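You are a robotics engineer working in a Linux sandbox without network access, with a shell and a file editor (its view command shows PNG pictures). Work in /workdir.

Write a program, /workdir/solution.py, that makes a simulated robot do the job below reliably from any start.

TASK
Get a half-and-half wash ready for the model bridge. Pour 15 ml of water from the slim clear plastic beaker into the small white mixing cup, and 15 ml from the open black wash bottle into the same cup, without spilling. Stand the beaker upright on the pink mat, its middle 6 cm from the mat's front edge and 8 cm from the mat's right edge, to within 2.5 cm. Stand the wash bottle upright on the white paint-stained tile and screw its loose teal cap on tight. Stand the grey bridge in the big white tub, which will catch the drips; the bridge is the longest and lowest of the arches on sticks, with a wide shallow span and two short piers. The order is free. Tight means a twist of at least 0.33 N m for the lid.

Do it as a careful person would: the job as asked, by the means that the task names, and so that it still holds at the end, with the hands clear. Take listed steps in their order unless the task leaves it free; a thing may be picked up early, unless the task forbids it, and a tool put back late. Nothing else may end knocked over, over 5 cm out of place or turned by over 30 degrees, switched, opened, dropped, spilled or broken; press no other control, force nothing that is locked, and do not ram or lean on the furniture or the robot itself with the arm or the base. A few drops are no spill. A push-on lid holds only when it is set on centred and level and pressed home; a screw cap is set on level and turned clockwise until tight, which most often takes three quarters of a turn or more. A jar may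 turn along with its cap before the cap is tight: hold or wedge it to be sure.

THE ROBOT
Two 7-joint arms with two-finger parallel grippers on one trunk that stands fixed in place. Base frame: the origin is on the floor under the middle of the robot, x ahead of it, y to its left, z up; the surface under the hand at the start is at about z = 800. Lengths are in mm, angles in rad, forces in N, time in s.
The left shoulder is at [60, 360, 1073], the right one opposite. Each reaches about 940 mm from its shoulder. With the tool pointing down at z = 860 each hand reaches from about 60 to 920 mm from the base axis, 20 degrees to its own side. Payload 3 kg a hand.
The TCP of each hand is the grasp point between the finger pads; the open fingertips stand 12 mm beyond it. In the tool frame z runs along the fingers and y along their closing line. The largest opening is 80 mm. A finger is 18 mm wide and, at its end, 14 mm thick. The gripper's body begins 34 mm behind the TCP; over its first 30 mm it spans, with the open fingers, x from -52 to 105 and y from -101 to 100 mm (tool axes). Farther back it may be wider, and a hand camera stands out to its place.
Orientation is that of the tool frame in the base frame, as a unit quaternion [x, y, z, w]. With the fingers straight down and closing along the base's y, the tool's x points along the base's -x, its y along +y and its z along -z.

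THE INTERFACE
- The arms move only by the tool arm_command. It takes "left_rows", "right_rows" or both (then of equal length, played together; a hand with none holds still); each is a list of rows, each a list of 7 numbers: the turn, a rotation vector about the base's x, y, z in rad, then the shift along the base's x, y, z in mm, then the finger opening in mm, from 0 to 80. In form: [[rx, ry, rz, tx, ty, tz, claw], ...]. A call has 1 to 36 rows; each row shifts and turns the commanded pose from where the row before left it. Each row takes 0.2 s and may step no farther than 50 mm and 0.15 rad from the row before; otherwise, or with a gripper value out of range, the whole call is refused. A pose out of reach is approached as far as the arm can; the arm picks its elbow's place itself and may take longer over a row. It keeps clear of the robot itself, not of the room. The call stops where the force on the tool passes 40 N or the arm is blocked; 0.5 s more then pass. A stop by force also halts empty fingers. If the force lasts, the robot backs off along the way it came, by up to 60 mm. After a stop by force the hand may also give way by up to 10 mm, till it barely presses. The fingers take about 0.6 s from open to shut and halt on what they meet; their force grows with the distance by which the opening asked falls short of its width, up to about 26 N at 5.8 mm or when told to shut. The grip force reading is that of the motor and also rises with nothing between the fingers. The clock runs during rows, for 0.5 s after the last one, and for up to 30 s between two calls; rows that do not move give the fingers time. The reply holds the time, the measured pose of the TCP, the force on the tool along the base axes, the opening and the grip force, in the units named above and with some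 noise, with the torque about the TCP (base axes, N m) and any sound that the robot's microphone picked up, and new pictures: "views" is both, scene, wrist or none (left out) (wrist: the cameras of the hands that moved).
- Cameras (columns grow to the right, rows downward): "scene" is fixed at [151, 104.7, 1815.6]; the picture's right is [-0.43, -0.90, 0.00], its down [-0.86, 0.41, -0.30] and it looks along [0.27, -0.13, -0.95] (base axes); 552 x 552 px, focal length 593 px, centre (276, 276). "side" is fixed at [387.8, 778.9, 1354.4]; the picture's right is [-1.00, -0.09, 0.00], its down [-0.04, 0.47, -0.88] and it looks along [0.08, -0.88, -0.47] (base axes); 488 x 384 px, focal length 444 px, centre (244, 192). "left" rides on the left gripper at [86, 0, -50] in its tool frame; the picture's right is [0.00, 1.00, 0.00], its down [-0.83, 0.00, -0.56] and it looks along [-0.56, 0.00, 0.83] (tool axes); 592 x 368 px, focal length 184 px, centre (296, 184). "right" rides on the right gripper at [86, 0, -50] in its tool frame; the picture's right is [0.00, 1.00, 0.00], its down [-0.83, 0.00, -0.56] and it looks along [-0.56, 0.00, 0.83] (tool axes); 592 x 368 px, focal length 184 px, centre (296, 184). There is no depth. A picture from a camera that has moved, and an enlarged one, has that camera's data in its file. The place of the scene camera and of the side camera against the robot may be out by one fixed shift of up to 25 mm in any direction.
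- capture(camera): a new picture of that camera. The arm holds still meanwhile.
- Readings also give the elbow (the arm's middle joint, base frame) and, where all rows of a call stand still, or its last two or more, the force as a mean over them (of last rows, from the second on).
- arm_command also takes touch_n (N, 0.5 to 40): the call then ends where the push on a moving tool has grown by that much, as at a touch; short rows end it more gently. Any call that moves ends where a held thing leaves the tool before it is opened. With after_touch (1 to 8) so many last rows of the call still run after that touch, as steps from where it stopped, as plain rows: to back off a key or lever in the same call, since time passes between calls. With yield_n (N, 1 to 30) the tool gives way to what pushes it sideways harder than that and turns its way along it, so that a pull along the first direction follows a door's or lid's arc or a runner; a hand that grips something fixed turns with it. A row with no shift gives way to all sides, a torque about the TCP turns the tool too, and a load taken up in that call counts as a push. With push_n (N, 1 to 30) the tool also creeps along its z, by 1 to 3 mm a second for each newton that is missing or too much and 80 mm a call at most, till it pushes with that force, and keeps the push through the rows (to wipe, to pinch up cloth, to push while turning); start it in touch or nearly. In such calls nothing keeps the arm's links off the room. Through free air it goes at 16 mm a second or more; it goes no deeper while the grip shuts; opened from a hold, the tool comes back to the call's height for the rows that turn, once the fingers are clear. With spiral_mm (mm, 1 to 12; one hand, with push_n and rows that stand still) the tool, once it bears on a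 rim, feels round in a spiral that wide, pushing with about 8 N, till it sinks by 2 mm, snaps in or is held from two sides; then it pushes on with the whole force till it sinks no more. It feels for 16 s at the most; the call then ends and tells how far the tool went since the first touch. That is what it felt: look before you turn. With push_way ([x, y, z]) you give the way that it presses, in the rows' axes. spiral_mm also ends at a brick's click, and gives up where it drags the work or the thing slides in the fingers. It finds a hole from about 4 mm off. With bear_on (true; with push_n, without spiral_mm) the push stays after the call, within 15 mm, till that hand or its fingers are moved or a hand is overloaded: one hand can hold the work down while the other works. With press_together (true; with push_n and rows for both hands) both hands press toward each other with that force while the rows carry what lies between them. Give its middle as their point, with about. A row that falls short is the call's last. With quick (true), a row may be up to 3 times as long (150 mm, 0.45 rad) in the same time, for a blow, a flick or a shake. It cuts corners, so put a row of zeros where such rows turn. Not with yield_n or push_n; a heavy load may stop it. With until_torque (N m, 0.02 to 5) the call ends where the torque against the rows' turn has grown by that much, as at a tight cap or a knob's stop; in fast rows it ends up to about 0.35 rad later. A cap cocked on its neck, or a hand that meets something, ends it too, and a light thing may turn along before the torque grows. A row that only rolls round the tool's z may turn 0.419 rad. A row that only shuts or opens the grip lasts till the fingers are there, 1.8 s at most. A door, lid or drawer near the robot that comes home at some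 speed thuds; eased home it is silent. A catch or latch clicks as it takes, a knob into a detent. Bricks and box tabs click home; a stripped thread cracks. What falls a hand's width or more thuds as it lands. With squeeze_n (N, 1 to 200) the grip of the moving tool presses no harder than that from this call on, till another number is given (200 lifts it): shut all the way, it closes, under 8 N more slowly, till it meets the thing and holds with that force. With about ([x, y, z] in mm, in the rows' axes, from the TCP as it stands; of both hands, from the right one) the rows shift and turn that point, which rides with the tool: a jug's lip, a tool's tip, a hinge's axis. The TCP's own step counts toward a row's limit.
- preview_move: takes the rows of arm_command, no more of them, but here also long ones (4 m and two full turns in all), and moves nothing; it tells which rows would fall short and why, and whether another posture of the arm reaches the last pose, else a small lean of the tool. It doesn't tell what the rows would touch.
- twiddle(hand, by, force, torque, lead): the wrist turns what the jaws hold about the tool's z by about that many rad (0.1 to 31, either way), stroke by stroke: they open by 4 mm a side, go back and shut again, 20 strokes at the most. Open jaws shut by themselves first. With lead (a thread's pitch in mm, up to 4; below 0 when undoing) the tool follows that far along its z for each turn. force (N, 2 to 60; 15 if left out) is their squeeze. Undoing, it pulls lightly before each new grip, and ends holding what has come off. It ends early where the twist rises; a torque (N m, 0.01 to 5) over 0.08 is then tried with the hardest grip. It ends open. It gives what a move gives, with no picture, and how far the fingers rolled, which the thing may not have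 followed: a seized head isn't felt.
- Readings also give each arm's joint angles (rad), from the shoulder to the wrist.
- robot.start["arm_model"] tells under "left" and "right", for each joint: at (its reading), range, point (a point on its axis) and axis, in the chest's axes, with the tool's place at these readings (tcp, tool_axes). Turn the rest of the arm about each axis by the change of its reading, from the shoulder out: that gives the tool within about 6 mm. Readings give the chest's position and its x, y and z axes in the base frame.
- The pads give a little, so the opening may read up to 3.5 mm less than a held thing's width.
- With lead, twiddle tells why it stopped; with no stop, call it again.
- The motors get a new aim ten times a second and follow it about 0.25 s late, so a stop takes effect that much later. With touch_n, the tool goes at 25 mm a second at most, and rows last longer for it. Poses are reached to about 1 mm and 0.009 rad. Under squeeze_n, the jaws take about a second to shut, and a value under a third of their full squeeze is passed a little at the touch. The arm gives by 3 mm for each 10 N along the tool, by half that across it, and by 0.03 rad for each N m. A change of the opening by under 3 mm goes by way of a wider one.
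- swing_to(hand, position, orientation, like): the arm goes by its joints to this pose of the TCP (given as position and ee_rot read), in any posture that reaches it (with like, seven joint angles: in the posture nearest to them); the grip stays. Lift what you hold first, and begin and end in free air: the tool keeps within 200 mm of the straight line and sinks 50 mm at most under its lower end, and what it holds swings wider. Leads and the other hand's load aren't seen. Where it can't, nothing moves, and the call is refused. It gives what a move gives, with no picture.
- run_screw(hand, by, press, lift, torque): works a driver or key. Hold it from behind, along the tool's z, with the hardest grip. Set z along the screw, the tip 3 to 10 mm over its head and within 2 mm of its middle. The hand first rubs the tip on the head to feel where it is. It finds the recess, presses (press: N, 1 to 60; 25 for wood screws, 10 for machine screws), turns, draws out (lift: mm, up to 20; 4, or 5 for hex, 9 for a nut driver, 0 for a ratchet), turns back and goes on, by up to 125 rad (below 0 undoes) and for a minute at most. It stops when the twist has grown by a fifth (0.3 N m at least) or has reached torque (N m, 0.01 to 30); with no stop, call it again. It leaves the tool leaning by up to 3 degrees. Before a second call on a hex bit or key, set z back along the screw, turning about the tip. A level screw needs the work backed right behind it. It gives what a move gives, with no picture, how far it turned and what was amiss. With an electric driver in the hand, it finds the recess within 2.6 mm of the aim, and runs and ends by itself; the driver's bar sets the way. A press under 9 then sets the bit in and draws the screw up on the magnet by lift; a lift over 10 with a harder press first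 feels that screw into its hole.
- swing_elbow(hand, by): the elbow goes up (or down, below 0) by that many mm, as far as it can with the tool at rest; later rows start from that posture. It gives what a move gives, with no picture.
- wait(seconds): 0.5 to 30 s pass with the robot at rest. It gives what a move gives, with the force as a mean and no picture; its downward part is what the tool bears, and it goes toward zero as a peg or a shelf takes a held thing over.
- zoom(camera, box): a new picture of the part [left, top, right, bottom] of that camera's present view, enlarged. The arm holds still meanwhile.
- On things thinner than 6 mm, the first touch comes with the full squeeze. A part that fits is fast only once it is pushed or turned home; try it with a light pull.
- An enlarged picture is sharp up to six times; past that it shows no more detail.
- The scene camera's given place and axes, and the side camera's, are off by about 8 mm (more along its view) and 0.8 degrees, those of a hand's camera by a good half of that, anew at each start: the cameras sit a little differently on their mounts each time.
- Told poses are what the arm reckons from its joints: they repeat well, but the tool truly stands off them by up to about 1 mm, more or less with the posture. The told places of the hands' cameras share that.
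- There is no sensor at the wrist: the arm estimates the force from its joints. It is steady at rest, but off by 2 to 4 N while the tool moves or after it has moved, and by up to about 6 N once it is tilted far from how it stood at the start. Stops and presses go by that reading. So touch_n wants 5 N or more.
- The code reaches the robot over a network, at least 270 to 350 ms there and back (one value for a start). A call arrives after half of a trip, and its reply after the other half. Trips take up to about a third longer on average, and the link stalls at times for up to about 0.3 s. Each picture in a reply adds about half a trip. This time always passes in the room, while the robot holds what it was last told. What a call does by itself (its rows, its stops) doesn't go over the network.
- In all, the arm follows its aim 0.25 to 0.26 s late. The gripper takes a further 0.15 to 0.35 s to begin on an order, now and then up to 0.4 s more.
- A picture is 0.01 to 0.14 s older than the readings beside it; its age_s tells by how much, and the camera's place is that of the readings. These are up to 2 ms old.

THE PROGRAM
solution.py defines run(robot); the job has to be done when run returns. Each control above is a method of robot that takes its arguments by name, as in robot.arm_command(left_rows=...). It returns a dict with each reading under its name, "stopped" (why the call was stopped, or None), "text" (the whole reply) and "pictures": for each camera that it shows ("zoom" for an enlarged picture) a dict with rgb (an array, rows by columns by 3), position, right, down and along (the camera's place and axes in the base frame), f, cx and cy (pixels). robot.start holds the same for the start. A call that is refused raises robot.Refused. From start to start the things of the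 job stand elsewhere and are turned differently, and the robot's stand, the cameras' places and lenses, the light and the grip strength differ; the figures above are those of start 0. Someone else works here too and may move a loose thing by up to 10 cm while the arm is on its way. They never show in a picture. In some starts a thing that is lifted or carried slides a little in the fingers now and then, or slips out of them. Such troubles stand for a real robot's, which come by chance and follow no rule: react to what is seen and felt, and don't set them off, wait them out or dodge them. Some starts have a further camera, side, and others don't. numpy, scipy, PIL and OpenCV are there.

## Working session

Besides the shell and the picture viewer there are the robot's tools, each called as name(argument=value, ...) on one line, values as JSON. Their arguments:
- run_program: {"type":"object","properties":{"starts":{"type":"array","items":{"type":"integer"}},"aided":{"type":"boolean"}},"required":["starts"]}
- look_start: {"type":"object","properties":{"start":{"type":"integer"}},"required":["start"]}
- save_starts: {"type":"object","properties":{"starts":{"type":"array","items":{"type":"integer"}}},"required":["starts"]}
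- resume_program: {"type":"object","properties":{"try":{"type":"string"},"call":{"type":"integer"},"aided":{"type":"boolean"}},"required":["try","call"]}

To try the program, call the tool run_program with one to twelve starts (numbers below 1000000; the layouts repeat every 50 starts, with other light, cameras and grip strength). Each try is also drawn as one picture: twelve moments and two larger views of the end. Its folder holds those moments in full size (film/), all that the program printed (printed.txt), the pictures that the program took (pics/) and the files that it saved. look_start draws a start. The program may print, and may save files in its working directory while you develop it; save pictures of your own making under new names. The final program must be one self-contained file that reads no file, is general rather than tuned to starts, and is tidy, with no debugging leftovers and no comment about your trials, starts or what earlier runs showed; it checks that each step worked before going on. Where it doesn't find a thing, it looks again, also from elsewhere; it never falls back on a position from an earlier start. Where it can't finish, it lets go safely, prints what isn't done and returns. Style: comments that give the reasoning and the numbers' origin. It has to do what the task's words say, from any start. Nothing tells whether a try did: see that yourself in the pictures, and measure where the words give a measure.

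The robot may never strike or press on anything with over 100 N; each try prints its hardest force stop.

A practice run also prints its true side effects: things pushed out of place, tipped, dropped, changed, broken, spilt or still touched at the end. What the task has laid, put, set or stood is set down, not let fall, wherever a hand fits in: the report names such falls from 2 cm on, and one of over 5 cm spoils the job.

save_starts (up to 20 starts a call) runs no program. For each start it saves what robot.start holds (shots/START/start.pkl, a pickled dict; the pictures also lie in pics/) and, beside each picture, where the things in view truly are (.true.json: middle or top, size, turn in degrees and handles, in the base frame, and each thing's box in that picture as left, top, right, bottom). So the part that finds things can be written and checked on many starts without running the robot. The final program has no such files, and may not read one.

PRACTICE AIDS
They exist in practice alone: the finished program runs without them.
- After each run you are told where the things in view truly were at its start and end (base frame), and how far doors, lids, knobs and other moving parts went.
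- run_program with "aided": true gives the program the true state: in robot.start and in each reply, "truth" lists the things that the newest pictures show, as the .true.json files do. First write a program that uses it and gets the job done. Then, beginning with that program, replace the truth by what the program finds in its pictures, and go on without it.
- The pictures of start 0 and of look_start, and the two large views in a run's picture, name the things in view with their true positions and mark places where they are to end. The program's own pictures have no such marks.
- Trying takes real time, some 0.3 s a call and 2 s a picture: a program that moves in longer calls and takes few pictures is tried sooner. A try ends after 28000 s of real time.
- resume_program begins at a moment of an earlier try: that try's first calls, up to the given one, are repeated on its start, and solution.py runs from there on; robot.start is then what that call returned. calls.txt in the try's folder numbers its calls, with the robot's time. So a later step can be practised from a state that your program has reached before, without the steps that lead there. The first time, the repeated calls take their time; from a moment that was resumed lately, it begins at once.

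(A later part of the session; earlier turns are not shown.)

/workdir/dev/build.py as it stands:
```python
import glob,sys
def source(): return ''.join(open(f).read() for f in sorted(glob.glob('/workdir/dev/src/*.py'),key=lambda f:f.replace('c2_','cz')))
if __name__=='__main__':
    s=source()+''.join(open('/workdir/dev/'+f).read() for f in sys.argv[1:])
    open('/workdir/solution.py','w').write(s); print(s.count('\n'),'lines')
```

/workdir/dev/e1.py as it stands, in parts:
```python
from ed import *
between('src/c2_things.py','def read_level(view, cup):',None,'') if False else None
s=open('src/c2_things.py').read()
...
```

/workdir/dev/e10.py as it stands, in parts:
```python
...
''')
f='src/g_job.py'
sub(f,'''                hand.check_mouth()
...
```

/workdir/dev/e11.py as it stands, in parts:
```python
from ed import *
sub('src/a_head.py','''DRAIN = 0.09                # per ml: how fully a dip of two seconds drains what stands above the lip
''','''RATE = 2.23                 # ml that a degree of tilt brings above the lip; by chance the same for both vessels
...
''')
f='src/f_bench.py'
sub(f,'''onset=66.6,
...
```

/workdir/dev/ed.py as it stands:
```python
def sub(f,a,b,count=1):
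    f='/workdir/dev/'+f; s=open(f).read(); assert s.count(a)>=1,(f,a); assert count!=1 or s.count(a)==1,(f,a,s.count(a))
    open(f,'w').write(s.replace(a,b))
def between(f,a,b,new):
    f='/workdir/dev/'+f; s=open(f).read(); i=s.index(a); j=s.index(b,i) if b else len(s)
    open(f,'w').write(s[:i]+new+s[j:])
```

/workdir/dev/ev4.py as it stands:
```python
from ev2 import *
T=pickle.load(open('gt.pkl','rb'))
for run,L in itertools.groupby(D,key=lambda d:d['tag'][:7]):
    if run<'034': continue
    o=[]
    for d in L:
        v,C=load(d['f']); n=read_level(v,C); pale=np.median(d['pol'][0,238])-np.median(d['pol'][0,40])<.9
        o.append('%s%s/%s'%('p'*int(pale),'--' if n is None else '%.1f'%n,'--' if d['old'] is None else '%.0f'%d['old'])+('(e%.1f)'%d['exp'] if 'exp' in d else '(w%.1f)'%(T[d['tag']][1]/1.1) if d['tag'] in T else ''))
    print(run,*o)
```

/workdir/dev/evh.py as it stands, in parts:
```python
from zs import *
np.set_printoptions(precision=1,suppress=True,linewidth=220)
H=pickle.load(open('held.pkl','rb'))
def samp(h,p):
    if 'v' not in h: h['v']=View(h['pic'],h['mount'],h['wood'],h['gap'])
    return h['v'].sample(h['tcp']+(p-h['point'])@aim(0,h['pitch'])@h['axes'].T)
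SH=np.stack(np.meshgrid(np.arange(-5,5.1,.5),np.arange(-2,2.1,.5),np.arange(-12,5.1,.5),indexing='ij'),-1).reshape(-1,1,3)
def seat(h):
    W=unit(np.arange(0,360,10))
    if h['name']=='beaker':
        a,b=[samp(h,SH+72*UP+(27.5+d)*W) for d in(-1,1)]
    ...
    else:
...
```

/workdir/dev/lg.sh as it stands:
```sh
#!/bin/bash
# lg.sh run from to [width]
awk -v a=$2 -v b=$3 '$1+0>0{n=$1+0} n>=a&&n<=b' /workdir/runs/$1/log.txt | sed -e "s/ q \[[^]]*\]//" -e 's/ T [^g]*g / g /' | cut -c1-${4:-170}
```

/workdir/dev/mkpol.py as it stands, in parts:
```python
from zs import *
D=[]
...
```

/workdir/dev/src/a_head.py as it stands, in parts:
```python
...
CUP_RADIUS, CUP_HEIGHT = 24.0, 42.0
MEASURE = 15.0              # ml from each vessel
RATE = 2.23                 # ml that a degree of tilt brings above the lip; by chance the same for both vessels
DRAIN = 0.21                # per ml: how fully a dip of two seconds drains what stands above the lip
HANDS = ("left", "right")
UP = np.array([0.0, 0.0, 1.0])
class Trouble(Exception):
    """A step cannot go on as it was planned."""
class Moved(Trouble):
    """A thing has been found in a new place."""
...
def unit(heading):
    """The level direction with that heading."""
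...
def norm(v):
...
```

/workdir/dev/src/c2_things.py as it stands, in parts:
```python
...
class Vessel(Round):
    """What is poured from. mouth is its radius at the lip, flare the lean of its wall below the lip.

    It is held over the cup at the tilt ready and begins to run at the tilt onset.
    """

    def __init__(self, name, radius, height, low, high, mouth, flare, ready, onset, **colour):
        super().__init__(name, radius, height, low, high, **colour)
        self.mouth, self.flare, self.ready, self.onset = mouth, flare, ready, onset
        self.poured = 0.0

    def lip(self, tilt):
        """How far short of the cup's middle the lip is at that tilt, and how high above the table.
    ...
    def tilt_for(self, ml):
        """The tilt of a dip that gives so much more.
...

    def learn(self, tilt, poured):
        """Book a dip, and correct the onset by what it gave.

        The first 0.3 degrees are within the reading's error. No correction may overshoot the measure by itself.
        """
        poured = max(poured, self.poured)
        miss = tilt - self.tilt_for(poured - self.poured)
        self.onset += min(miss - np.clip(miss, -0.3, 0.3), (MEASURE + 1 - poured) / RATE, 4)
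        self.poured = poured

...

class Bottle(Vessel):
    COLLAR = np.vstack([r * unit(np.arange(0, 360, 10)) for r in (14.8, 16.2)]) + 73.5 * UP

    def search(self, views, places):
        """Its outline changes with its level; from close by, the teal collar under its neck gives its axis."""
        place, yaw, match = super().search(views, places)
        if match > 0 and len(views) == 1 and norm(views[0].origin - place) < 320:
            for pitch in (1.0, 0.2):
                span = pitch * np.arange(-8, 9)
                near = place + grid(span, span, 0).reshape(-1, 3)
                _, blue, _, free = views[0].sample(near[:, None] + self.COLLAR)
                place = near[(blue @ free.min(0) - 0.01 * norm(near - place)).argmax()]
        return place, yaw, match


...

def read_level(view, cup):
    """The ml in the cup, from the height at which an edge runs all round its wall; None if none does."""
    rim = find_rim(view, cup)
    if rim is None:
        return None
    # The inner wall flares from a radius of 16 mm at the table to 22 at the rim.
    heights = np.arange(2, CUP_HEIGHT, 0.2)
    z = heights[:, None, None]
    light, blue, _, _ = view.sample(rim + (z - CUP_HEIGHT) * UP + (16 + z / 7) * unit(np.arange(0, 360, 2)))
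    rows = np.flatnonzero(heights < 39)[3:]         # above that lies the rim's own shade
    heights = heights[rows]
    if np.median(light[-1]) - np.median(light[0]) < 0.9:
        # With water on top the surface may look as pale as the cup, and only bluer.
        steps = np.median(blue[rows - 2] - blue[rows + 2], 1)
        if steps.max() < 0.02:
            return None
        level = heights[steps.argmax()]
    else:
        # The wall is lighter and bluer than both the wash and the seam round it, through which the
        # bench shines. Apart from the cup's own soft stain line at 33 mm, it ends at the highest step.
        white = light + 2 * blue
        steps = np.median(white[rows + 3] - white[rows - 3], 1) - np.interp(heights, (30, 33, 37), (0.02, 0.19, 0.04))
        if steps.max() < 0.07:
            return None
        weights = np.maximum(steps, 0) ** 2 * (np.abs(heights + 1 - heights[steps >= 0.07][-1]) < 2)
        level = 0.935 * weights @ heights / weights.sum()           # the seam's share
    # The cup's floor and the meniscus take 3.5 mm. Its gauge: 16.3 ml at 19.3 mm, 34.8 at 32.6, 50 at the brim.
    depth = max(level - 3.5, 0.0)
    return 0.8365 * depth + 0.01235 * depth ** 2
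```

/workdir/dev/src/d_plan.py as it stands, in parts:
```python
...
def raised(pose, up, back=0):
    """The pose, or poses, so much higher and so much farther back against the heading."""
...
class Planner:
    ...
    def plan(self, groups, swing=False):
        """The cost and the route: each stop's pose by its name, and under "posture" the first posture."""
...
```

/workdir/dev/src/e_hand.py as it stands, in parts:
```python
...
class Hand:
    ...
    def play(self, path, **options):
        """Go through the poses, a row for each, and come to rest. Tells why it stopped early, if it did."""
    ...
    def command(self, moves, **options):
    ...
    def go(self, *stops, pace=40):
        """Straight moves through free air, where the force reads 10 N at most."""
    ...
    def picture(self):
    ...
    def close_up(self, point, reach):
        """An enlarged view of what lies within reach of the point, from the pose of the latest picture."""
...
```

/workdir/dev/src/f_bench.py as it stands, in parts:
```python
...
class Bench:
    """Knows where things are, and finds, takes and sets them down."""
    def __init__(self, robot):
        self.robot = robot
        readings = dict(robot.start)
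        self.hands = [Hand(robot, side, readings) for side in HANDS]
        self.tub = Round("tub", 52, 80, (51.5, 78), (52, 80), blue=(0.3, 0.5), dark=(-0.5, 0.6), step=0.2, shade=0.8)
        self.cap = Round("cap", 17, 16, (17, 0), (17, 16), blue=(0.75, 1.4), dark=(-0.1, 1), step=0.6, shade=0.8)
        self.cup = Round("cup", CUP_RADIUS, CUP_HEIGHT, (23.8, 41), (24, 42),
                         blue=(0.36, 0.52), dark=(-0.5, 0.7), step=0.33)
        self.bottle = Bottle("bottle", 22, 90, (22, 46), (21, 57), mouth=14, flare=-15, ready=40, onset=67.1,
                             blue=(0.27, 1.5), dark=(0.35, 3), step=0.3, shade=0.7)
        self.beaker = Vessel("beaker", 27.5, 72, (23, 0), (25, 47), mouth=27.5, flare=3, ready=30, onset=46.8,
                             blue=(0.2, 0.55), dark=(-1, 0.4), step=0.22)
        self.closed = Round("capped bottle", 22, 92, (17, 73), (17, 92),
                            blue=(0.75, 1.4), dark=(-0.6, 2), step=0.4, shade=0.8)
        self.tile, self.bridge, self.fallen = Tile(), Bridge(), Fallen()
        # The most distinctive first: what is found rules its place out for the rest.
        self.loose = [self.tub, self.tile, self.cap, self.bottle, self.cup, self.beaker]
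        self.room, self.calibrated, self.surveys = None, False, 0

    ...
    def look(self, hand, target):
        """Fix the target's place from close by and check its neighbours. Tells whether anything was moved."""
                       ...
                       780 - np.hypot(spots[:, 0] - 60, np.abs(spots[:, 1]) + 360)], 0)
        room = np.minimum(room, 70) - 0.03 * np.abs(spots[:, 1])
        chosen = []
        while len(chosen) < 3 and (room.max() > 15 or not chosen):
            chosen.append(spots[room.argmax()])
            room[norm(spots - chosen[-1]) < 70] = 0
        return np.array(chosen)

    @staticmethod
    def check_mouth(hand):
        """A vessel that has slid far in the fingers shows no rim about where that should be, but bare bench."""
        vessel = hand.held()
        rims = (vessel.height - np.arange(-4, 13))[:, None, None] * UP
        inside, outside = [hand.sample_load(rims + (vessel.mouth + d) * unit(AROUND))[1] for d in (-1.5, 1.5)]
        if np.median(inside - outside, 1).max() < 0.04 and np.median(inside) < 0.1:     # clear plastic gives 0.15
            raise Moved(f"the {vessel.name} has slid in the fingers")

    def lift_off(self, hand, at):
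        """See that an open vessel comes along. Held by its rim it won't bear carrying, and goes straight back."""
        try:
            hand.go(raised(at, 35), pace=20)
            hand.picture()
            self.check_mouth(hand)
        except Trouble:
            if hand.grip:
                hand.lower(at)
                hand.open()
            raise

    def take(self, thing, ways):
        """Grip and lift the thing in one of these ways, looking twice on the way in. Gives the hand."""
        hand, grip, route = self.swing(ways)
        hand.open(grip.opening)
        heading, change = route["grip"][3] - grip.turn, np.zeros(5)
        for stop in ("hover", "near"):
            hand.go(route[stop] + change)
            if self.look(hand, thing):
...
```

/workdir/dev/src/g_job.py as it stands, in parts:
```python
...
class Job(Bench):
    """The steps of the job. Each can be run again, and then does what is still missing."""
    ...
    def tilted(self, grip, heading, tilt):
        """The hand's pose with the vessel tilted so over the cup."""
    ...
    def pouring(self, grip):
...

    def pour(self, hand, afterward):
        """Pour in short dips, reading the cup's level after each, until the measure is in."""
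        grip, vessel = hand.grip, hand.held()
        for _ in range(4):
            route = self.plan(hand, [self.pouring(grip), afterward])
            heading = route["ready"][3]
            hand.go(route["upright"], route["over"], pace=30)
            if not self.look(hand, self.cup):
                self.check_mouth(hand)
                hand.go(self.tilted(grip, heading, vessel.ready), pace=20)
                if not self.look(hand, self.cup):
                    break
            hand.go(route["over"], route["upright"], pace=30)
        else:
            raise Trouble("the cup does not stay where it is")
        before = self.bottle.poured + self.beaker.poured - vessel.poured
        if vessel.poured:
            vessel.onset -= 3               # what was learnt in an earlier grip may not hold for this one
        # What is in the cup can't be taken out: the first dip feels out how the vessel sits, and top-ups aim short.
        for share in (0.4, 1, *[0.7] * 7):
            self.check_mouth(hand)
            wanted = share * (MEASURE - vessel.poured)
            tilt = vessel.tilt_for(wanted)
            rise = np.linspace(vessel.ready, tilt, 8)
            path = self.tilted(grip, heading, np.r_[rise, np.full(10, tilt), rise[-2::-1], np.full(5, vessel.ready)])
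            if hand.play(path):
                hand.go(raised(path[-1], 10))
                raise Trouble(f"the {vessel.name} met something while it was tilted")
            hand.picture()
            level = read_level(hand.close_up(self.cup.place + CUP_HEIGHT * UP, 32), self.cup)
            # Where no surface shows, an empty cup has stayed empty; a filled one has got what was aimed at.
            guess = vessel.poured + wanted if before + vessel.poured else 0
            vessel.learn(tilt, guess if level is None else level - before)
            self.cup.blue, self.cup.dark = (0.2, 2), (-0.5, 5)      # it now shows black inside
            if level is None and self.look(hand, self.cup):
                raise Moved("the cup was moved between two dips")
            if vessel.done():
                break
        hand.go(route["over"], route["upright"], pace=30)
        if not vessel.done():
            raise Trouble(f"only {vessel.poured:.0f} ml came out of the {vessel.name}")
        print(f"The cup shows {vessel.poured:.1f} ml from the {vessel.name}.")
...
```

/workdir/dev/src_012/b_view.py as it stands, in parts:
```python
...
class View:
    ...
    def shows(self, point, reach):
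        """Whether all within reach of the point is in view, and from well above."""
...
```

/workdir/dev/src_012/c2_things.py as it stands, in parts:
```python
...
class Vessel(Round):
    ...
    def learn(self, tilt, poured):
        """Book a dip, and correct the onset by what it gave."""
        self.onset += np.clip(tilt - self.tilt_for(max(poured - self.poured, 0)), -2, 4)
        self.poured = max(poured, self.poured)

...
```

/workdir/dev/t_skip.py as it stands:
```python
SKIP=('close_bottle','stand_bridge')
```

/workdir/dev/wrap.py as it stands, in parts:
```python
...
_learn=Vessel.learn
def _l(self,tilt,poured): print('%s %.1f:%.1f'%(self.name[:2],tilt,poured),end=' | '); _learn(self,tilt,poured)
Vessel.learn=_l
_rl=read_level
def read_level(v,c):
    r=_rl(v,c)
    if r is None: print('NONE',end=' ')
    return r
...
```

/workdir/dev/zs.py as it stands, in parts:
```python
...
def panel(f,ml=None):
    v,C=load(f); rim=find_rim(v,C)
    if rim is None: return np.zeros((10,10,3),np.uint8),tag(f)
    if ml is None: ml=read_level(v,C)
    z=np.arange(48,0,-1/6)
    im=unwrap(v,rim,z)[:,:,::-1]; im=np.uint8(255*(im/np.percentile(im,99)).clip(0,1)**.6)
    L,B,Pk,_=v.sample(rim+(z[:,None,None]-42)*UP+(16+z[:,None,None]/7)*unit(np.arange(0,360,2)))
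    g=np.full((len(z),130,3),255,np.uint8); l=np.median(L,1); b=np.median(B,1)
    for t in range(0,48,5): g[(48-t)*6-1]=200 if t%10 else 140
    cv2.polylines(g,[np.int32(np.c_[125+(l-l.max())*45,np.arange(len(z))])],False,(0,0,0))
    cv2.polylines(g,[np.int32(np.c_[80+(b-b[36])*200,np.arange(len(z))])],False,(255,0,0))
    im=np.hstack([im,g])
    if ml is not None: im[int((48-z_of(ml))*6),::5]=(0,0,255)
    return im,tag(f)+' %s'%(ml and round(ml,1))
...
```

```bash
cd /workdir/dev; cat > e2.py <<'EOF'
from ed import *
f='src/c2_things.py'
between(f,'    def learn(self, tilt, poured):','class Bottle(Vessel)','''    def learn(self, wanted, shown):
        """Book a dip that was to give the ml wanted, and correct the onset by the total that the cup shows.

        Dip and reading both scatter by about 1 ml, so a small difference is split between them.
        No correction may overshoot the measure by itself.
        """
        poured = max(shown + np.clip((self.poured + wanted - shown) / 2, -1, 1), self.poured)
        miss = self.tilt_for(wanted) - self.tilt_for(poured - self.poured)
        self.onset += min(miss, (MEASURE + 1 - poured) / RATE, PIVOT)
        self.poured = poured

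    def done(self):
        return self.poured > MEASURE - 1.2      # less than that is within the reading's error


''')
sub(f,'''    It is held over the cup at the tilt ready and begins to run at the tilt onset.
''','''    It is held over the cup at the tilt ready and begins to run at the tilt onset. shift is where
    its mouth last showed in the hand, against where it was gripped to be.
''')
sub(f,'        self.poured = 0.0\n','        self.poured, self.shift = 0.0, None\n')
between(f,'def read_level(view, cup):','    rim = find_rim','''def gauge(level):
    """The ml in the cup: 16.3 at a level of 19.3 mm, 34.8 at 32.6, 50 at the brim. Floor and meniscus take 3.5 mm."""
    depth = np.maximum(level - 3.5, 0)
    return 0.8365 * depth + 0.01235 * depth ** 2


def read_level(view, cup, most):
    """The ml in the cup, up to most, from the height at which an edge runs all round its wall; None if none does."""
''')
sub(f,"    rows = np.flatnonzero(heights < 39)[3:]         # above that lies the rim's own shade\n",
      "    rows = np.flatnonzero(gauge(heights) < min(most, 45))[3:]       # above 45 ml lies the rim's own shade\n")
between(f,"        if steps.max() < 0.02:\n",None,'''        return gauge(heights[steps.argmax()]) if steps.max() > 0.02 else None
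    # The wall is lighter and bluer than both the wash and the seam round it, through which the
    # bench shines. Apart from the cup's own soft stain line at 33 mm, it ends at the highest step.
    white = light + 2 * blue
    steps = np.median(white[rows + 3] - white[rows - 3], 1) - np.interp(heights, (30, 33, 37), (0.02, 0.19, 0.04))
    clear = heights[steps > 0.07]
    if not len(clear):
        return None
    weights = np.maximum(steps, 0) ** 2 * (heights > clear[-1] - 4) * (heights < clear[-1] + 1)
    return gauge(0.935 * weights @ heights / weights.sum())         # the seam takes the rest
''')
sub('src/a_head.py','DRAIN = 0.21                # per ml: how fully a dip of two seconds drains what stands above the lip\n',
'''DRAIN = 0.21                # per ml: how fully a dip drains what stands above the lip
PIVOT = 4                   # degrees by which a vessel may tip when it slides a little in the fingers
''')
f='src/f_bench.py'
sub(f,'onset=67.1','onset=66.7'); sub(f,'onset=46.8','onset=46.3')
between(f,'    @staticmethod\n    def check_mouth','    def lift_off','''    @staticmethod
    def check_mouth(hand):
        """See in the latest picture how the held vessel sits. One that has slid a little may run sooner."""
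        vessel = hand.held()

        def across_rim(shifts):
            rims = shifts.reshape(-1, 1, 3) + vessel.height * UP
            return [hand.sample_load(rims + (vessel.mouth + d) * unit(np.arange(0, 360, 10)))[1] for d in (-1.3, 1.3)]

        # One that has slid far shows no rim about where that should be, but bare bench.
        inside, outside = across_rim(np.outer(range(4, -13, -1), UP))
        if np.median(inside - outside, 1).max() < 0.04 and np.median(inside) < 0.1:     # clear plastic gives 0.15
            raise Moved(f"the {vessel.name} has slid in the fingers")
        shifts = np.mgrid[-6:6.1:0.5, -3:3.1:0.5, -9:10].reshape(3, -1).T
        steps = np.subtract(*across_rim(shifts))
        shift = shifts[(np.sign(steps) * np.sqrt(np.abs(steps))).mean(1).argmax()]      # the root tames glare
        if vessel.shift is not None and norm(shift - vessel.shift) > 3:                 # at rest it varies by 2 mm
            vessel.onset -= PIVOT
        vessel.shift = shift

''')
sub(f,'''        try:
            hand.go(raised(at, 35), pace=20)''','''        hand.held().shift = None
        try:
            hand.go(raised(at, 35), pace=20)''')
f='src/g_job.py'
sub(f,'    def pour(self, hand, afterward):','''    def dip(self, hand, heading, tilt):
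        """Tilt the vessel for three seconds. It slows down toward the tilt, so that no wave carries more out."""
        vessel = hand.held()
        rise = tilt - (tilt - vessel.ready) * np.linspace(1, 0, 15)[1:] ** 2.5
        path = self.tilted(hand.grip, heading, np.r_[rise, np.full(13, tilt), np.linspace(tilt, vessel.ready, 8)])
        if hand.play(path):
            hand.go(raised(path[-1], 10))
            raise Trouble(f"the {vessel.name} met something while it was tilted")
        hand.command(np.zeros((4, 6)))      # both liquids come to rest

    def pour(self, hand, afterward):''')
between(f,"        # What is in the cup can't be taken out","            self.cup.blue, self.cup.dark",'''        share = 0.4                         # nothing can be taken out again: the first dip feels out the onset
        for _ in range(9):
            self.check_mouth(hand)
            wanted = share * (MEASURE - vessel.poured)
            expected = before + vessel.poured + wanted
            self.dip(hand, heading, vessel.tilt_for(wanted))
            hand.picture()
            level = read_level(hand.close_up(self.cup.place + CUP_HEIGHT * UP, 32), self.cup, expected + MEASURE)
            # Where no surface shows, an empty cup has stayed empty; a filled one has got what was aimed at.
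            shown = expected * (expected > wanted) if level is None else level
            vessel.learn(wanted, shown - before)
            share = 1 if abs(shown - expected) < 3 else 0.7         # after a surprise it aims short
''')
sub(f,"            vessel.onset -= 3               # what","            vessel.onset -= PIVOT           # what")
sub('wrap.py',"def _l(self,tilt,poured): print('%s %.1f:%.1f'%(self.name[:2],tilt,poured),end=' | '); _learn(self,tilt,poured)",
"def _l(self,w,shown): t=self.tilt_for(w); _learn(self,w,shown); print('%s %.1f:%.1f>%.1f'%(self.name[:2],t,shown,self.poured),end=' | ')")
sub('wrap.py',"def read_level(v,c):\n    r=_rl(v,c)","""_cm=Bench.check_mouth
def _c(hand):
    v=hand.held(); o,s=v.onset,v.shift; _cm(hand); print('    mouth',v.shift,file=_R.log)
    if v.onset!=o: print('SLID',v.shift-s,end=' ')
Bench.check_mouth=staticmethod(_c)
def read_level(v,c,m):
    r=_rl(v,c,m)""")
EOF
python3 e2.py; python3 build.py; cat > evh3.py <<'EOF'
from evh import *
class Hd:
    def __init__(s,h,v): s.h,s.v=h,v
    def held(s): return s.v
    def sample_load(s,p): return samp(s.h,p)
class V: pass
for name in('beaker','bottle'):
    E=[]
    for k,L in itertools.groupby([h for h in H if h['name']==name and h['tag'][:3]>='030'],key=lambda h:h['k']):
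        v=V(); v.name=name; v.shift=None; v.onset=0; v.mouth,v.height=(27.5,72) if name=='beaker' else (14,90); last=None
        for h in L:
            s=v.shift
            try: Bench.check_mouth(Hd(h,v))
            except Moved: print('MOVED',h['tag'],h['true']); continue
            finally: h.pop('v')
            if s is not None:
                e=norm(v.shift-s); t=h['true'][2]-last
                if e>2.4 or abs(t)>2.5: print(h['tag'],h['where'],v.shift-s,'true %.1f'%t,h['piv'])
                if abs(t)<2.5: E.append(e)
            last=h['true'][2]
    print(name,len(E),np.percentile(E,[50,90,98,100]))
EOF
python3 evh3.py
```

```text
1689 lines
045/238/81 pour_water/_pour/picture [2. 0. 5.] true 6.8 4.0
beaker 185 [1.  1.2 1.8 2.1]
043/227/39 pour/look/picture [ 0.5 -2.  -2. ] true 0.6 1.0
045/236/38 _pour/look/picture [-1.5  0.  -3. ] true -4.3 -1.0
045/236/52 pour_wash/_pour/picture [ 0.  0. -3.] true -1.9 -7.0
045/237/50 pour_wash/_pour/picture [-0.5  0.5  3. ] true -0.3 0.0
045/237/53 pour_wash/_pour/picture [ 0.5 -0.5 -3. ] true -0.4 0.0
046/232/39 _pour/look/picture [ 1.  1. -2.] true -0.4 0.0
047/232/39 _pour/look/picture [ 1.  1. -2.] true -0.7 0.0
bottle 200 [0.7 1.7 2.5 3.1]
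```

```bash
cd /workdir/dev; cat > e3.py <<'EOF'
from ed import *
f='src/c2_things.py'
sub(f,"-1, 1), self.poured)\n","-1, 1), 0)\n")
sub(f,"self.tilt_for(poured - self.poured)","self.tilt_for(max(poured - self.poured, 0))")
f='src/g_job.py'
sub(f,"            shown = expected * (expected > wanted) if level is None else level\n",
"            guess = expected if before + vessel.poured > 3 else 0\n            shown = guess if level is None else level\n")
EOF
python3 e3.py; python3 build.py wrap.py t_skip.py; sed -n '/    def dip/,/def pour_wash/p' src/g_job.py
```

```text
1795 lines
    def dip(self, hand, heading, tilt):
        """Tilt the vessel for three seconds. It slows down toward the tilt, so that no wave carries more out."""
        vessel = hand.held()
        rise = tilt - (tilt - vessel.ready) * np.linspace(1, 0, 15)[1:] ** 2.5
        path = self.tilted(hand.grip, heading, np.r_[rise, np.full(13, tilt), np.linspace(tilt, vessel.ready, 8)])
        if hand.play(path):
            hand.go(raised(path[-1], 10))
            raise Trouble(f"the {vessel.name} met something while it was tilted")
        hand.command(np.zeros((4, 6)))      # both liquids come to rest

    def pour(self, hand, afterward):
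        """Pour in short dips, reading the cup's level after each, until the measure is in."""
        grip, vessel = hand.grip, hand.held()
        for _ in range(4):
            route = self.plan(hand, [self.pouring(grip), afterward])
            heading = route["ready"][3]
            hand.go(route["upright"], route["over"], pace=30)
            if not self.look(hand, self.cup):
                self.check_mouth(hand)
                hand.go(self.tilted(grip, heading, vessel.ready), pace=20)
                if not self.look(hand, self.cup):
                    break
            hand.go(route["over"], route["upright"], pace=30)
        else:
            raise Trouble("the cup does not stay where it is")
        before = self.bottle.poured + self.beaker.poured - vessel.poured
        if vessel.poured:
            vessel.onset -= PIVOT           # what was learnt in an earlier grip may not hold for this one
        share = 0.4                         # nothing can be taken out again: the first dip feels out the onset
        for _ in range(9):
            self.check_mouth(hand)
            wanted = share * (MEASURE - vessel.poured)
            expected = before + vessel.poured + wanted
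            self.dip(hand, heading, vessel.tilt_for(wanted))
            hand.picture()
            level = read_level(hand.close_up(self.cup.place + CUP_HEIGHT * UP, 32), self.cup, expected + MEASURE)
            # Where no surface shows, an empty cup has stayed empty; a filled one has got what was aimed at.
            guess = expected if before + vessel.poured > 3 else 0
            shown = guess if level is None else level
            vessel.learn(wanted, shown - before)
            share = 1 if abs(shown - expected) < 3 else 0.7         # after a surprise it aims short
            self.cup.blue, self.cup.dark = (0.2, 2), (-0.5, 5)      # it now shows black inside
            if level is None and self.look(hand, self.cup):
                raise Moved("the cup was moved between two dips")
            if vessel.done():
                break
        hand.go(route["over"], route["upright"], pace=30)
        if not vessel.done():
            raise Trouble(f"only {vessel.poured:.0f} ml came out of the {vessel.name}")
        print(f"The cup shows {vessel.poured:.1f} ml from the {vessel.name}.")

    def pour_wash(self):
```

run_program(starts=[232,236,238,240,222,228], aided=true)

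```text
start 232: the program ran to its end; ended at 207 s after 88 calls; force stops 0; side effects: none; picture: runs/048_start232/film.png
truly, at the start (base frame, mm): water beaker middle [404.0, -160.0, 836.0], turned 178.0 degrees; mixing cup middle [480.0, -190.0, 821.0], turned 118.0 degrees; craft mat middle [850.0, 20.0, 792.0], turned -90.0 degrees; wash bottle middle [483.0, -88.0, 845.0], turned 118.0 degrees; palette tile middle [430.0, 67.0, 803.0], turned -60.0 degrees; low model bridge arch middle [821.0, 159.0, 810.0], turned -104.0 degrees; slop tub middle [368.0, 266.0, 840.0], turned 102.0 degrees; booth fan switch middle [756.0, 142.0, 1181.0], turned to -24.0 degrees (shut -24.0, open 24.0); booth light switch middle [770.0, 88.0, 1181.0], turned to 24.0 degrees (shut -24.0, open 24.0); left-hand brick wing wall middle [782.0, 324.0, 811.0], turned -121.0 degrees; left-hand stone wing wall middle [737.0, 385.0, 811.0], turned -85.0 degrees; right-hand stone wing wall middle [645.0, -32.0, 806.0], turned -88.0 degrees; lid middle [370.0, 170.0, 808.0], turned -90.0 degrees; stone tunnel portal middle [928.0, 255.0, 833.0], turned -92.0 degrees; brick tunnel portal middle [866.0, 362.0, 817.0], turned -63.0 degrees; left-hand stone wing wall middle [789.0, -27.0, 806.0], turned -94.0 degrees
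truly, at the end (base frame, mm): water beaker middle [612.0, -372.0, 838.0], turned -46.0 degrees; mixing cup middle [480.0, -190.0, 821.0], turned 118.0 degrees; craft mat middle [850.0, 20.0, 792.0], turned -90.0 degrees; wash bottle middle [496.0, -74.0, 845.0], turned 134.0 degrees; palette tile middle [430.0, 67.0, 803.0], turned -60.0 degrees; low model bridge arch middle [821.0, 159.0, 810.0], turned -104.0 degrees; slop tub middle [368.0, 266.0, 840.0], turned 102.0 degrees; sponge middle [595.0, 650.0, 816.0]
truly, parts that move: booth fan switch turns from -24 (shut) to 24 (open) degrees: -24 at the start, -24 to -24 on the way, -24 at the end; booth light switch turns from -24 (shut) to 24 (open) degrees: 24 at the start, 24 to 24 on the way, 24 at the end
bo 70.8:6.0>6.0 | bo 75.0:14.8>14.9 | The cup shows 14.9 ml from the bottle.
be 50.4:5.1>5.5 | be 54.8:15.7>15.3 | The cup shows 15.3 ml from the beaker.

start 236: the program ran to its end; ended at 251 s after 101 calls; force stops 0; side effects: none; picture: runs/048_start236/film.png
truly, at the start (base frame, mm): water beaker middle [368.0, -279.0, 836.0], turned 80.0 degrees; mixing cup middle [390.0, -145.0, 821.0], turned -150.0 degrees; craft mat middle [850.0, 70.0, 792.0], turned -90.0 degrees; wash bottle middle [495.0, 95.0, 845.0], turned 132.0 degrees; palette tile middle [352.0, -23.0, 803.0], turned -49.0 degrees; low model bridge arch middle [822.0, 209.0, 810.0], turned -104.0 degrees; slop tub middle [376.0, 117.0, 840.0], turned 4.0 degrees; booth fan switch middle [756.0, 192.0, 1181.0], turned to -24.0 degrees (shut -24.0, open 24.0); booth light switch middle [770.0, 138.0, 1181.0], turned to 24.0 degrees (shut -24.0, open 24.0); left-hand brick wing wall middle [645.0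, -124.0, 806.0], turned -87.0 degrees; lid middle [370.0, 220.0, 808.0], turned -90.0 degrees; flat paintbrush middle [705.0, -290.0, 806.0], turned 86.0 degrees; right-hand brick wing wall middle [640.0, -55.0, 806.0], turned -93.0 degrees; mixing cup middle [760.0, -340.0, 823.0], turned -70.0 degrees; left-hand brick wing wall middle [792.0, -138.0, 806.0], turned -92.0 degrees; right-hand stone wing wall middle [645.0, 18.0, 806.0], turned -88.0 degrees
truly, at the end (base frame, mm): water beaker middle [611.0, -321.0, 838.0], turned -85.0 degrees; mixing cup middle [390.0, -145.0, 821.0], turned -150.0 degrees; craft mat middle [850.0, 70.0, 792.0], turned -90.0 degrees; wash bottle middle [493.0, -208.0, 845.0], turned -165.0 degrees; palette tile middle [352.0, -23.0, 803.0], turned -49.0 degrees; low model bridge arch middle [822.0, 209.0, 810.0], turned -104.0 degrees; slop tub middle [376.0, 117.0, 840.0], turned 4.0 degrees; sponge middle [595.0, 700.0, 816.0]
truly, parts that move: booth fan switch turns from -24 (shut) to 24 (open) degrees: -24 at the start, -24 to -24 on the way, -24 at the end; booth light switch turns from -24 (shut) to 24 (open) degrees: 24 at the start, 24 to 24 on the way, 24 at the end; airbrush trigger slides from 0 (shut) to 4 (open) mm: -0 at the start, -0 to -0 on the way, -0 at the end; shaker cup slides from 0 (shut) to 4 (open) mm: -0 at the start, -0 to -0 on the way, -0 at the end
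bo 70.8:7.5>6.7 | bo 74.6:11.9>12.9 | bo 74.7:12.2>13.2 | bo 76.0:13.6>14.3 | The cup shows 14.3 ml from the bottle.
be 50.4:2.2>3.2 | be 54.4:10.2>10.8 | be 56.1:15.6>15.3 | The cup shows 15.3 ml from the beaker.

start 238: the program ran to its end; ended at 352 s after 144 calls; force stops 0; side effects: none; picture: runs/048_start238/film.png
truly, at the start (base frame, mm): water beaker middle [448.0, -425.0, 836.0], turned -32.0 degrees; mixing cup middle [351.0, -305.0, 821.0], turned -73.0 degrees; craft mat middle [850.0, 20.0, 792.0], turned -90.0 degrees; wash bottle middle [365.0, -211.0, 845.0], turned 156.0 degrees; palette tile middle [401.0, -37.0, 803.0], turned 145.0 degrees; low model bridge arch middle [821.0, 159.0, 810.0], turned -104.0 degrees; slop tub middle [417.0, 413.0, 840.0], turned 122.0 degrees; lid middle [370.0, 170.0, 808.0], turned -90.0 degrees; flat paintbrush middle [705.0, -340.0, 806.0], turned 86.0 degrees; mixing cup middle [760.0, -390.0, 823.0], turned -70.0 degrees; left-hand brick wing wall middle [645.0, -174.0, 806.0], turned -87.0 degrees; rinse jar middle [810.0, -520.0, 842.0], turned -90.0 degrees; booth fan switch middle [756.0, 142.0, 1181.0], turned to -24.0 degrees (shut -24.0, open 24.0); booth light switch middle [770.0, 88.0, 1181.0], turned to 24.0 degrees (shut -24.0, open 24.0)
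truly, at the end (base frame, mm): water beaker middle [616.0, -370.0, 838.0], turned -136.0 degrees; mixing cup middle [351.0, -305.0, 821.0], turned -73.0 degrees; craft mat middle [850.0, 20.0, 792.0], turned -90.0 degrees; wash bottle middle [446.0, -209.0, 845.0], turned 62.0 degrees; palette tile middle [401.0, -37.0, 803.0], turned 145.0 degrees; low model bridge arch middle [821.0, 159.0, 810.0], turned -104.0 degrees; slop tub middle [417.0, 413.0, 840.0], turned 122.0 degrees; sponge middle [595.0, 650.0, 816.0]
truly, parts that move: booth fan switch turns from -24 (shut) to 24 (open) degrees: -24 at the start, -24 to -24 on the way, -24 at the end; booth light switch turns from -24 (shut) to 24 (open) degrees: 24 at the start, 24 to 24 on the way, 24 at the end; airbrush trigger slides from 0 (shut) to 4 (open) mm: -0 at the start, -0 to -0 on the way, -0 at the end
bo 70.8:5.5>5.7 | bo 75.1:14.8>14.9 | The cup shows 14.9 ml from the bottle.
SLID [ 1.  -3.5 -8. ] Trouble: the right hand met something on its way
be 46.4:1.5>2.5 | be 50.8:2.5>3.5 | be 54.9:9.9>10.7 | be 56.6:12.7>13.7 | be 56.8:15.7>15.3 | The cup shows 15.3 ml from the beaker.

start 240: the program ran to its end; ended at 290 s after 121 calls; force stops 0; side effects: none; picture: runs/048_start240/film.png
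truly, at the start (base frame, mm): water beaker middle [447.0, -523.0, 836.0], turned 92.0 degrees; mixing cup middle [474.0, -195.0, 821.0], turned 78.0 degrees; craft mat middle [900.0, -30.0, 792.0], turned -90.0 degrees; wash bottle middle [535.0, 70.0, 845.0], turned 137.0 degrees; palette tile middle [415.0, -67.0, 803.0], turned 73.0 degrees; low model bridge arch middle [871.0, 109.0, 810.0], turned -104.0 degrees; slop tub middle [424.0, 336.0, 840.0], turned -13.0 degrees; booth fan switch middle [806.0, 92.0, 1181.0], turned to -24.0 degrees (shut -24.0, open 24.0); booth light switch middle [820.0, 38.0, 1181.0], turned to 24.0 degrees (shut -24.0, open 24.0); lid middle [420.0, 120.0, 808.0], turned -90.0 degrees; right-hand stone wing wall middle [695.0, -82.0, 806.0], turned -88.0 degrees; right-hand brick wing wall middle [690.0, -155.0, 806.0], turned -93.0 degrees; left-hand brick wing wall middle [695.0, -224.0, 806.0], turned -87.0 degrees
truly, at the end (base frame, mm): water beaker middle [661.0, -420.0, 838.0], turned -28.0 degrees; mixing cup middle [474.0, -195.0, 821.0], turned 78.0 degrees; craft mat middle [900.0, -30.0, 792.0], turned -90.0 degrees; wash bottle middle [500.0, 57.0, 845.0], turned 82.0 degrees; palette tile middle [415.0, -67.0, 803.0], turned 73.0 degrees; low model bridge arch middle [871.0, 109.0, 810.0], turned -104.0 degrees; slop tub middle [424.0, 336.0, 840.0], turned -13.0 degrees
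truly, parts that move: booth fan switch turns from -24 (shut) to 24 (open) degrees: -24 at the start, -24 to -24 on the way, -24 at the end; booth light switch turns from -24 (shut) to 24 (open) degrees: 24 at the start, 24 to 24 on the way, 24 at the end; airbrush trigger slides from 0 (shut) to 4 (open) mm: -0 at the start, -0 to -0 on the way, -0 at the end
bo 70.8:7.7>6.8 | bo 74.5:14.0>14.5 | The cup shows 14.5 ml from the bottle.
Trouble: the beaker has slipped out of the fingers
be 50.4:3.1>4.1 | be 55.6:16.3>15.7 | The cup shows 15.7 ml from the beaker.

start 222: the program ran to its end; ended at 213 s after 88 calls; force stops 0; side effects: none; picture: runs/048_start222/film.png
truly, at the start (base frame, mm): water beaker middle [327.0, -455.0, 836.0], turned -43.0 degrees; mixing cup middle [512.0, -201.0, 821.0], turned 110.0 degrees; craft mat middle [850.0, 20.0, 792.0], turned -90.0 degrees; wash bottle middle [396.0, -127.0, 845.0], turned -90.0 degrees; palette tile middle [359.0, 74.0, 803.0], turned 153.0 degrees; low model bridge arch middle [821.0, 159.0, 810.0], turned -104.0 degrees; slop tub middle [446.0, 451.0, 840.0], turned -1.0 degrees; booth fan switch middle [756.0, 142.0, 1181.0], turned to -24.0 degrees (shut -24.0, open 24.0); booth light switch middle [770.0, 88.0, 1181.0], turned to 24.0 degrees (shut -24.0, open 24.0); lid middle [370.0, 170.0, 808.0], turned -90.0 degrees; flat paintbrush middle [705.0, -340.0, 806.0], turned 86.0 degrees; right-hand stone wing wall middle [645.0, -32.0, 806.0], turned -88.0 degrees; left-hand brick wing wall middle [645.0, -174.0, 806.0], turned -87.0 degrees; mixing cup middle [760.0, -390.0, 823.0], turned -70.0 degrees; left-hand brick wing wall middle [782.0, 324.0, 811.0], turned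 -121.0 degrees; right-hand brick wing wall middle [640.0, -104.0, 806.0], turned -93.0 degrees
truly, at the end (base frame, mm): water beaker middle [610.0, -370.0, 838.0], turned -117.0 degrees; mixing cup middle [512.0, -201.0, 821.0], turned 110.0 degrees; craft mat middle [850.0, 20.0, 792.0], turned -90.0 degrees; wash bottle middle [451.0, -76.0, 845.0], turned -30.0 degrees; palette tile middle [359.0, 74.0, 803.0], turned 153.0 degrees; low model bridge arch middle [821.0, 159.0, 810.0], turned -104.0 degrees; slop tub middle [446.0, 451.0, 840.0], turned -1.0 degrees; sponge middle [595.0, 650.0, 816.0]
truly, parts that move: booth fan switch turns from -24 (shut) to 24 (open) degrees: -24 at the start, -24 to -24 on the way, -24 at the end; booth light switch turns from -24 (shut) to 24 (open) degrees: 24 at the start, 24 to 24 on the way, 24 at the end; airbrush trigger slides from 0 (shut) to 4 (open) mm: -0 at the start, -0 to -0 on the way, -0 at the end
bo 70.8:6.3>6.1 | bo 74.9:15.9>15.4 | The cup shows 15.4 ml from the bottle.
be 50.4:5.8>5.9 | be 54.6:14.5>14.8 | The cup shows 14.8 ml from the beaker.

start 228: the program ran to its end; ended at 236 s after 96 calls; force stops 0; side effects: none; picture: runs/048_start228/film.png
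truly, at the start (base frame, mm): water beaker middle [440.0, -275.0, 836.0], turned -10.0 degrees; mixing cup middle [344.0, -297.0, 821.0], turned -53.0 degrees; craft mat middle [850.0, 20.0, 792.0], turned -90.0 degrees; wash bottle middle [513.0, -164.0, 845.0], turned -80.0 degrees; palette tile middle [379.0, -94.0, 803.0], turned 174.0 degrees; low model bridge arch middle [821.0, 159.0, 810.0], turned -104.0 degrees; slop tub middle [433.0, 351.0, 840.0], turned 104.0 degrees; lid middle [370.0, 170.0, 808.0], turned -90.0 degrees; flat paintbrush middle [705.0, -340.0, 806.0], turned 86.0 degrees; left-hand brick wing wall middle [645.0, -174.0, 806.0], turned -87.0 degrees; mixing cup middle [760.0, -390.0, 823.0], turned -70.0 degrees; booth fan switch middle [756.0, 142.0, 1181.0], turned to -24.0 degrees (shut -24.0, open 24.0); booth light switch middle [770.0, 88.0, 1181.0], turned to 24.0 degrees (shut -24.0, open 24.0); right-hand brick wing wall middle [640.0, -105.0, 806.0], turned -93.0 degrees
truly, at the end (base frame, mm): water beaker middle [610.0, -372.0, 838.0], turned -100.0 degrees; mixing cup middle [344.0, -297.0, 821.0], turned -53.0 degrees; craft mat middle [850.0, 20.0, 792.0], turned -90.0 degrees; wash bottle middle [330.0, 61.0, 845.0], turned -110.0 degrees; palette tile middle [379.0, -94.0, 803.0], turned 174.0 degrees; low model bridge arch middle [821.0, 159.0, 810.0], turned -104.0 degrees; slop tub middle [433.0, 351.0, 840.0], turned 104.0 degrees; sponge middle [595.0, 650.0, 816.0]
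truly, parts that move: booth fan switch turns from -24 (shut) to 24 (open) degrees: -24 at the start, -24 to -24 on the way, -24 at the end; booth light switch turns from -24 (shut) to 24 (open) degrees: 24 at the start, 24 to 24 on the way, 24 at the end; airbrush trigger slides from 0 (shut) to 4 (open) mm: -0 at the start, -0 to -0 on the way, -0 at the end
bo 70.8:11.5>10.5 | bo 71.8:11.2>12.2 | bo 73.2:8.4>9.4 | bo 74.9:16.6>15.6 | The cup shows 15.6 ml from the bottle.
be 50.4:4.5>5.2 | be 55.0:13.8>14.4 | The cup shows 14.4 ml from the beaker.
```

```bash
cd /workdir/dev; sed -i 's/ml=read_level(v,C)/ml=read_level(v,C,45)/' zs.py; sed -i 's/read_level(v,C)/read_level(v,C,45)/' mkpol.py ev4.py; python3 zs.py '048*236' '048*228' '048*238'; grep -n "met\|mouth" /workdir/runs/048_start238/log.txt | head; bash lg.sh 048_start238 66 80 190 | grep -v search
```

```text
49:    mouth [-1.5 -0.5  2. ]
56:    mouth [-2.5 -0.5  1. ]
60:    mouth [-2.5 -0.5  1. ]
65:    mouth [-2.5 -0.5  2. ]
95:    mouth [0.5 0.5 1. ]
104:    mouth [ 1.5 -3.  -7. ]
161:    mouth [-0.5  0.   2. ]
169:    mouth [0. 1. 3.]
173:    mouth [0.5 1.  3. ]
178:    mouth [0. 0. 4.]
66 fetch/take/go r 153.7 [451.4, -429.1, 960.0] F [-2.5, 1.9, -0.4] g 53.8 40.7  BEAKER[ 448 -426  941]-32.0/0
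    plan right ['upright', 'above'] 16 0.3s [[150.0, 62.0], [75.0, 62.0]]
67 pour_water/pour/go r 156.6 [401.5, -334.6, 960.1] F [-0.3, 1.8, -0.2] g 55.1 41.1  BEAKER[ 397 -333  922]-16.0/2
68 pour_water/pour/go r 158.9 [396.3, -332.4, 960.5] F [-1.8, 0.5, -0.9] g 55.1 41.1  BEAKER[ 408 -341  925]-14.0/30
69 pour/look/picture r  HELD [  1.8   1.6 -19.1] tilt 30/30
    mouth [ 1.5 -3.  -7. ]
70 pour_water/pour/go r 161.9 [395.8, -331.3, 878.4] F [-3.8, 1.7, 14.3] g 55.1 41.2  BEAKER[ 408 -340  843]-14.0/30
71 pour_water/pour/go r 163.3 [396.4, -331.8, 878.3] F [-4.7, 3.0, 25.0] g 55.1 41.3 
72 recover/go r 165.5 [395.1, -332.2, 953.2] F [-1.3, 1.4, 0.1] g 55.1 40.6  BEAKER[ 407 -341  918]-14.0/30
73 recover/go r 167.0 [397.2, -332.2, 959.7] F [-1.2, 0.2, -0.5] g 55.1 41.4  BEAKER[ 409 -341  924]-14.0/30
    plan right ['above'] 47 0.2s [[75.0, 62.0]]
74 recover/set_down/go r 172.4 [434.5, 236.3, 960.1] F [-1.9, 0.3, 0.9] g 55.1 41.1  BEAKER[435 242 922]-91.0/2
75 recover/set_down/lower r 178.1 [434.6, 236.4, 875.3] F [-1.4, -0.1, 2.4] g 55.1 41.1 stopped in row 25 (right hand): touch BEAKER[434 242 837]-91.0/3
76 recover/set_down/open r 180.0 [434.6, 236.2, 875.3] F [-1.4, -1.1, 2.1] g 79.9 0.0  BEAKER[433 242 836]-91.0/0
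77 recover/set_down/go r 181.8 [435.5, 236.4, 960.0] F [0.3, 0.2, 1.2] g 79.9 0.0 
    plan right ['home'] 6 0.1s [[240.0, 10.0]]
78 park/swing/swing r 185.6 [669.4, -299.0, 1189.0] F [-1.3, -1.0, 1.5] g 79.9 0.1 
79 park/swing/swing r 188.5 [249.8, -679.9, 1099.8] F [-0.7, -0.2, 0.1] g 79.9 0.1 
    plan left [0, 1, 2, 3] 11 0.4s [[180.0, 10.0], [100.0, 15.0], [260.0, 22.0], [170.0, 12.0]]
80 tour/swing/swing l 192.0 [359.9, 120.1, 1099.6] F [1.0, 1.2, -0.4] g 79.9 0.2 
```

View /workdir/v/p.png

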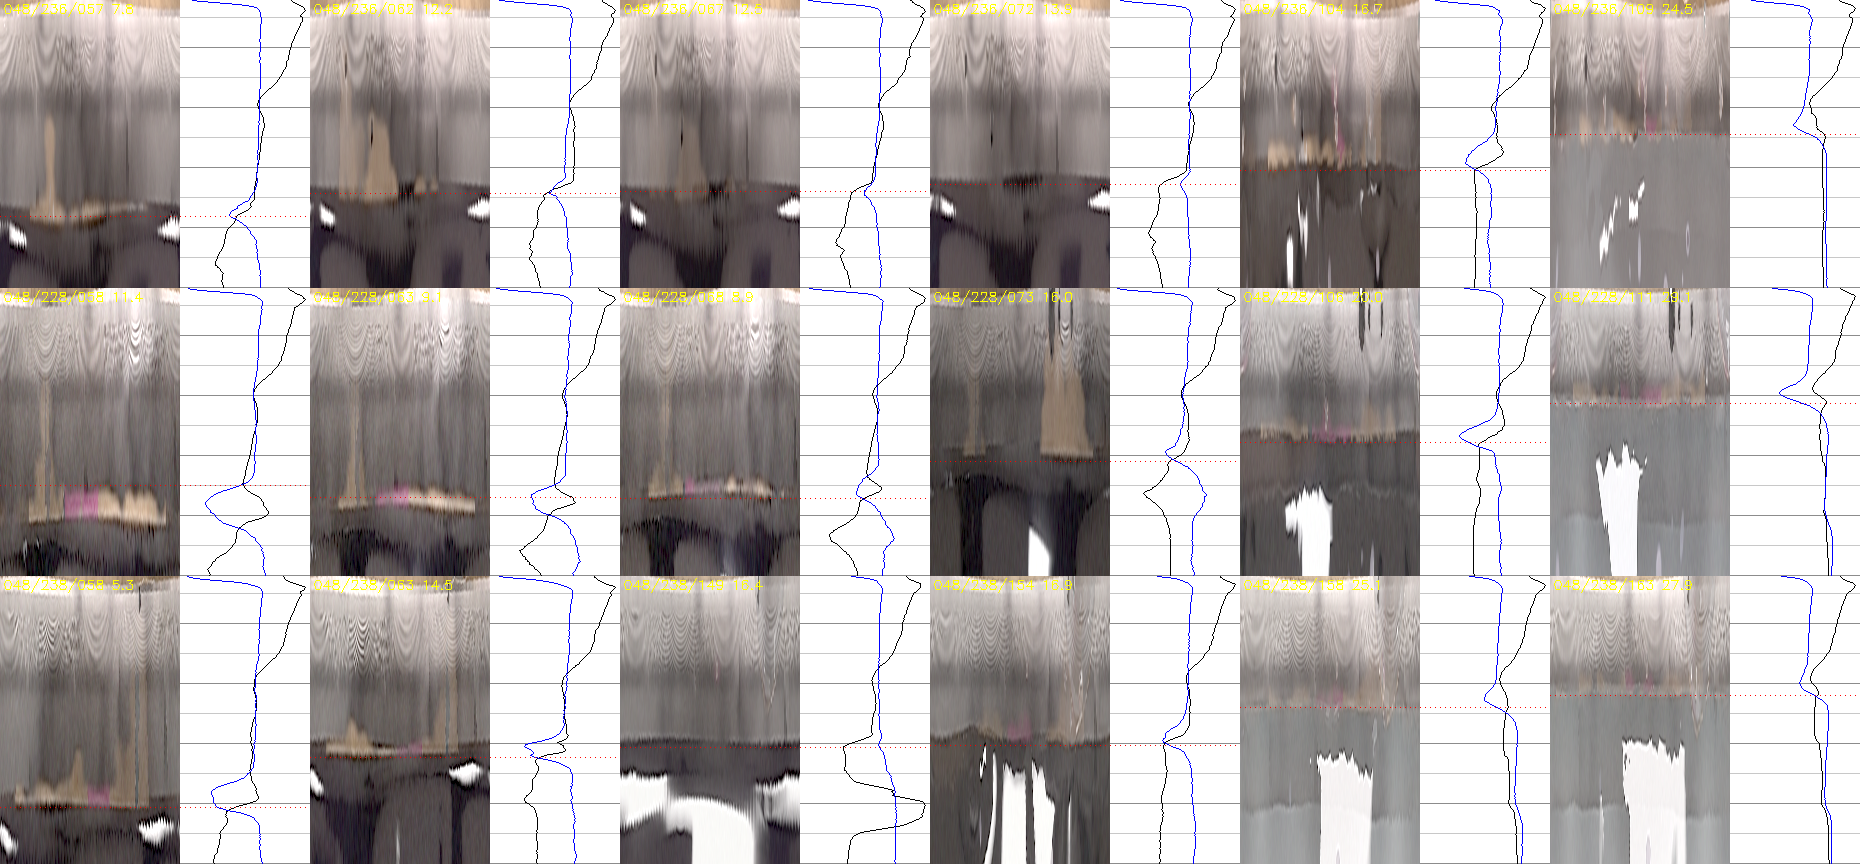

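```bash
cd /workdir/dev; cat > t_wait.py <<'EOF'
SKIP=('close_bottle','stand_bridge','stand_beaker')
def _pour(self,hand,afterward):
    grip,vessel=hand.grip,hand.held()
    for _ in range(4):
        route=self.plan(hand,[self.pouring(grip),afterward]); heading=route['ready'][3]
        hand.go(route['upright'],route['over'],pace=30)
        if not self.look(hand,self.cup):
            hand.go(self.tilted(grip,heading,vessel.ready),pace=20)
            if not self.look(hand,self.cup): break
        hand.go(route['over'],route['upright'],pace=30)
    n=vessel.name[:2]
    for k,tilt in enumerate((70.7,74.9) if n=='bo' else (50.4,54.6)):
        self.dip(hand,heading,tilt); print(n,end=' ')
        for w in (0,5,5,5,12):
            if w: hand.readings.update(_R.wait(seconds=w))
            else: hand.picture()
            l=read_level(hand.close_up(self.cup.place+42*UP,32),self.cup,45); print(l and round(l,1),end=' ')
        hand.picture(); print('|',end=' ')
    if n=='be': raise _Done()
    hand.go(route['over'],route['upright'],pace=30)
    vessel.poured=15; self.cup.blue,self.cup.dark=(0.2,2),(-0.5,5)
Job.pour=_pour
class _Done(BaseException): pass
_run2=run
def run(robot):
    try: _run2(robot)
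    except _Done: pass
EOF
python3 build.py wrap.py t_wait.py
```

```text
1821 lines
```

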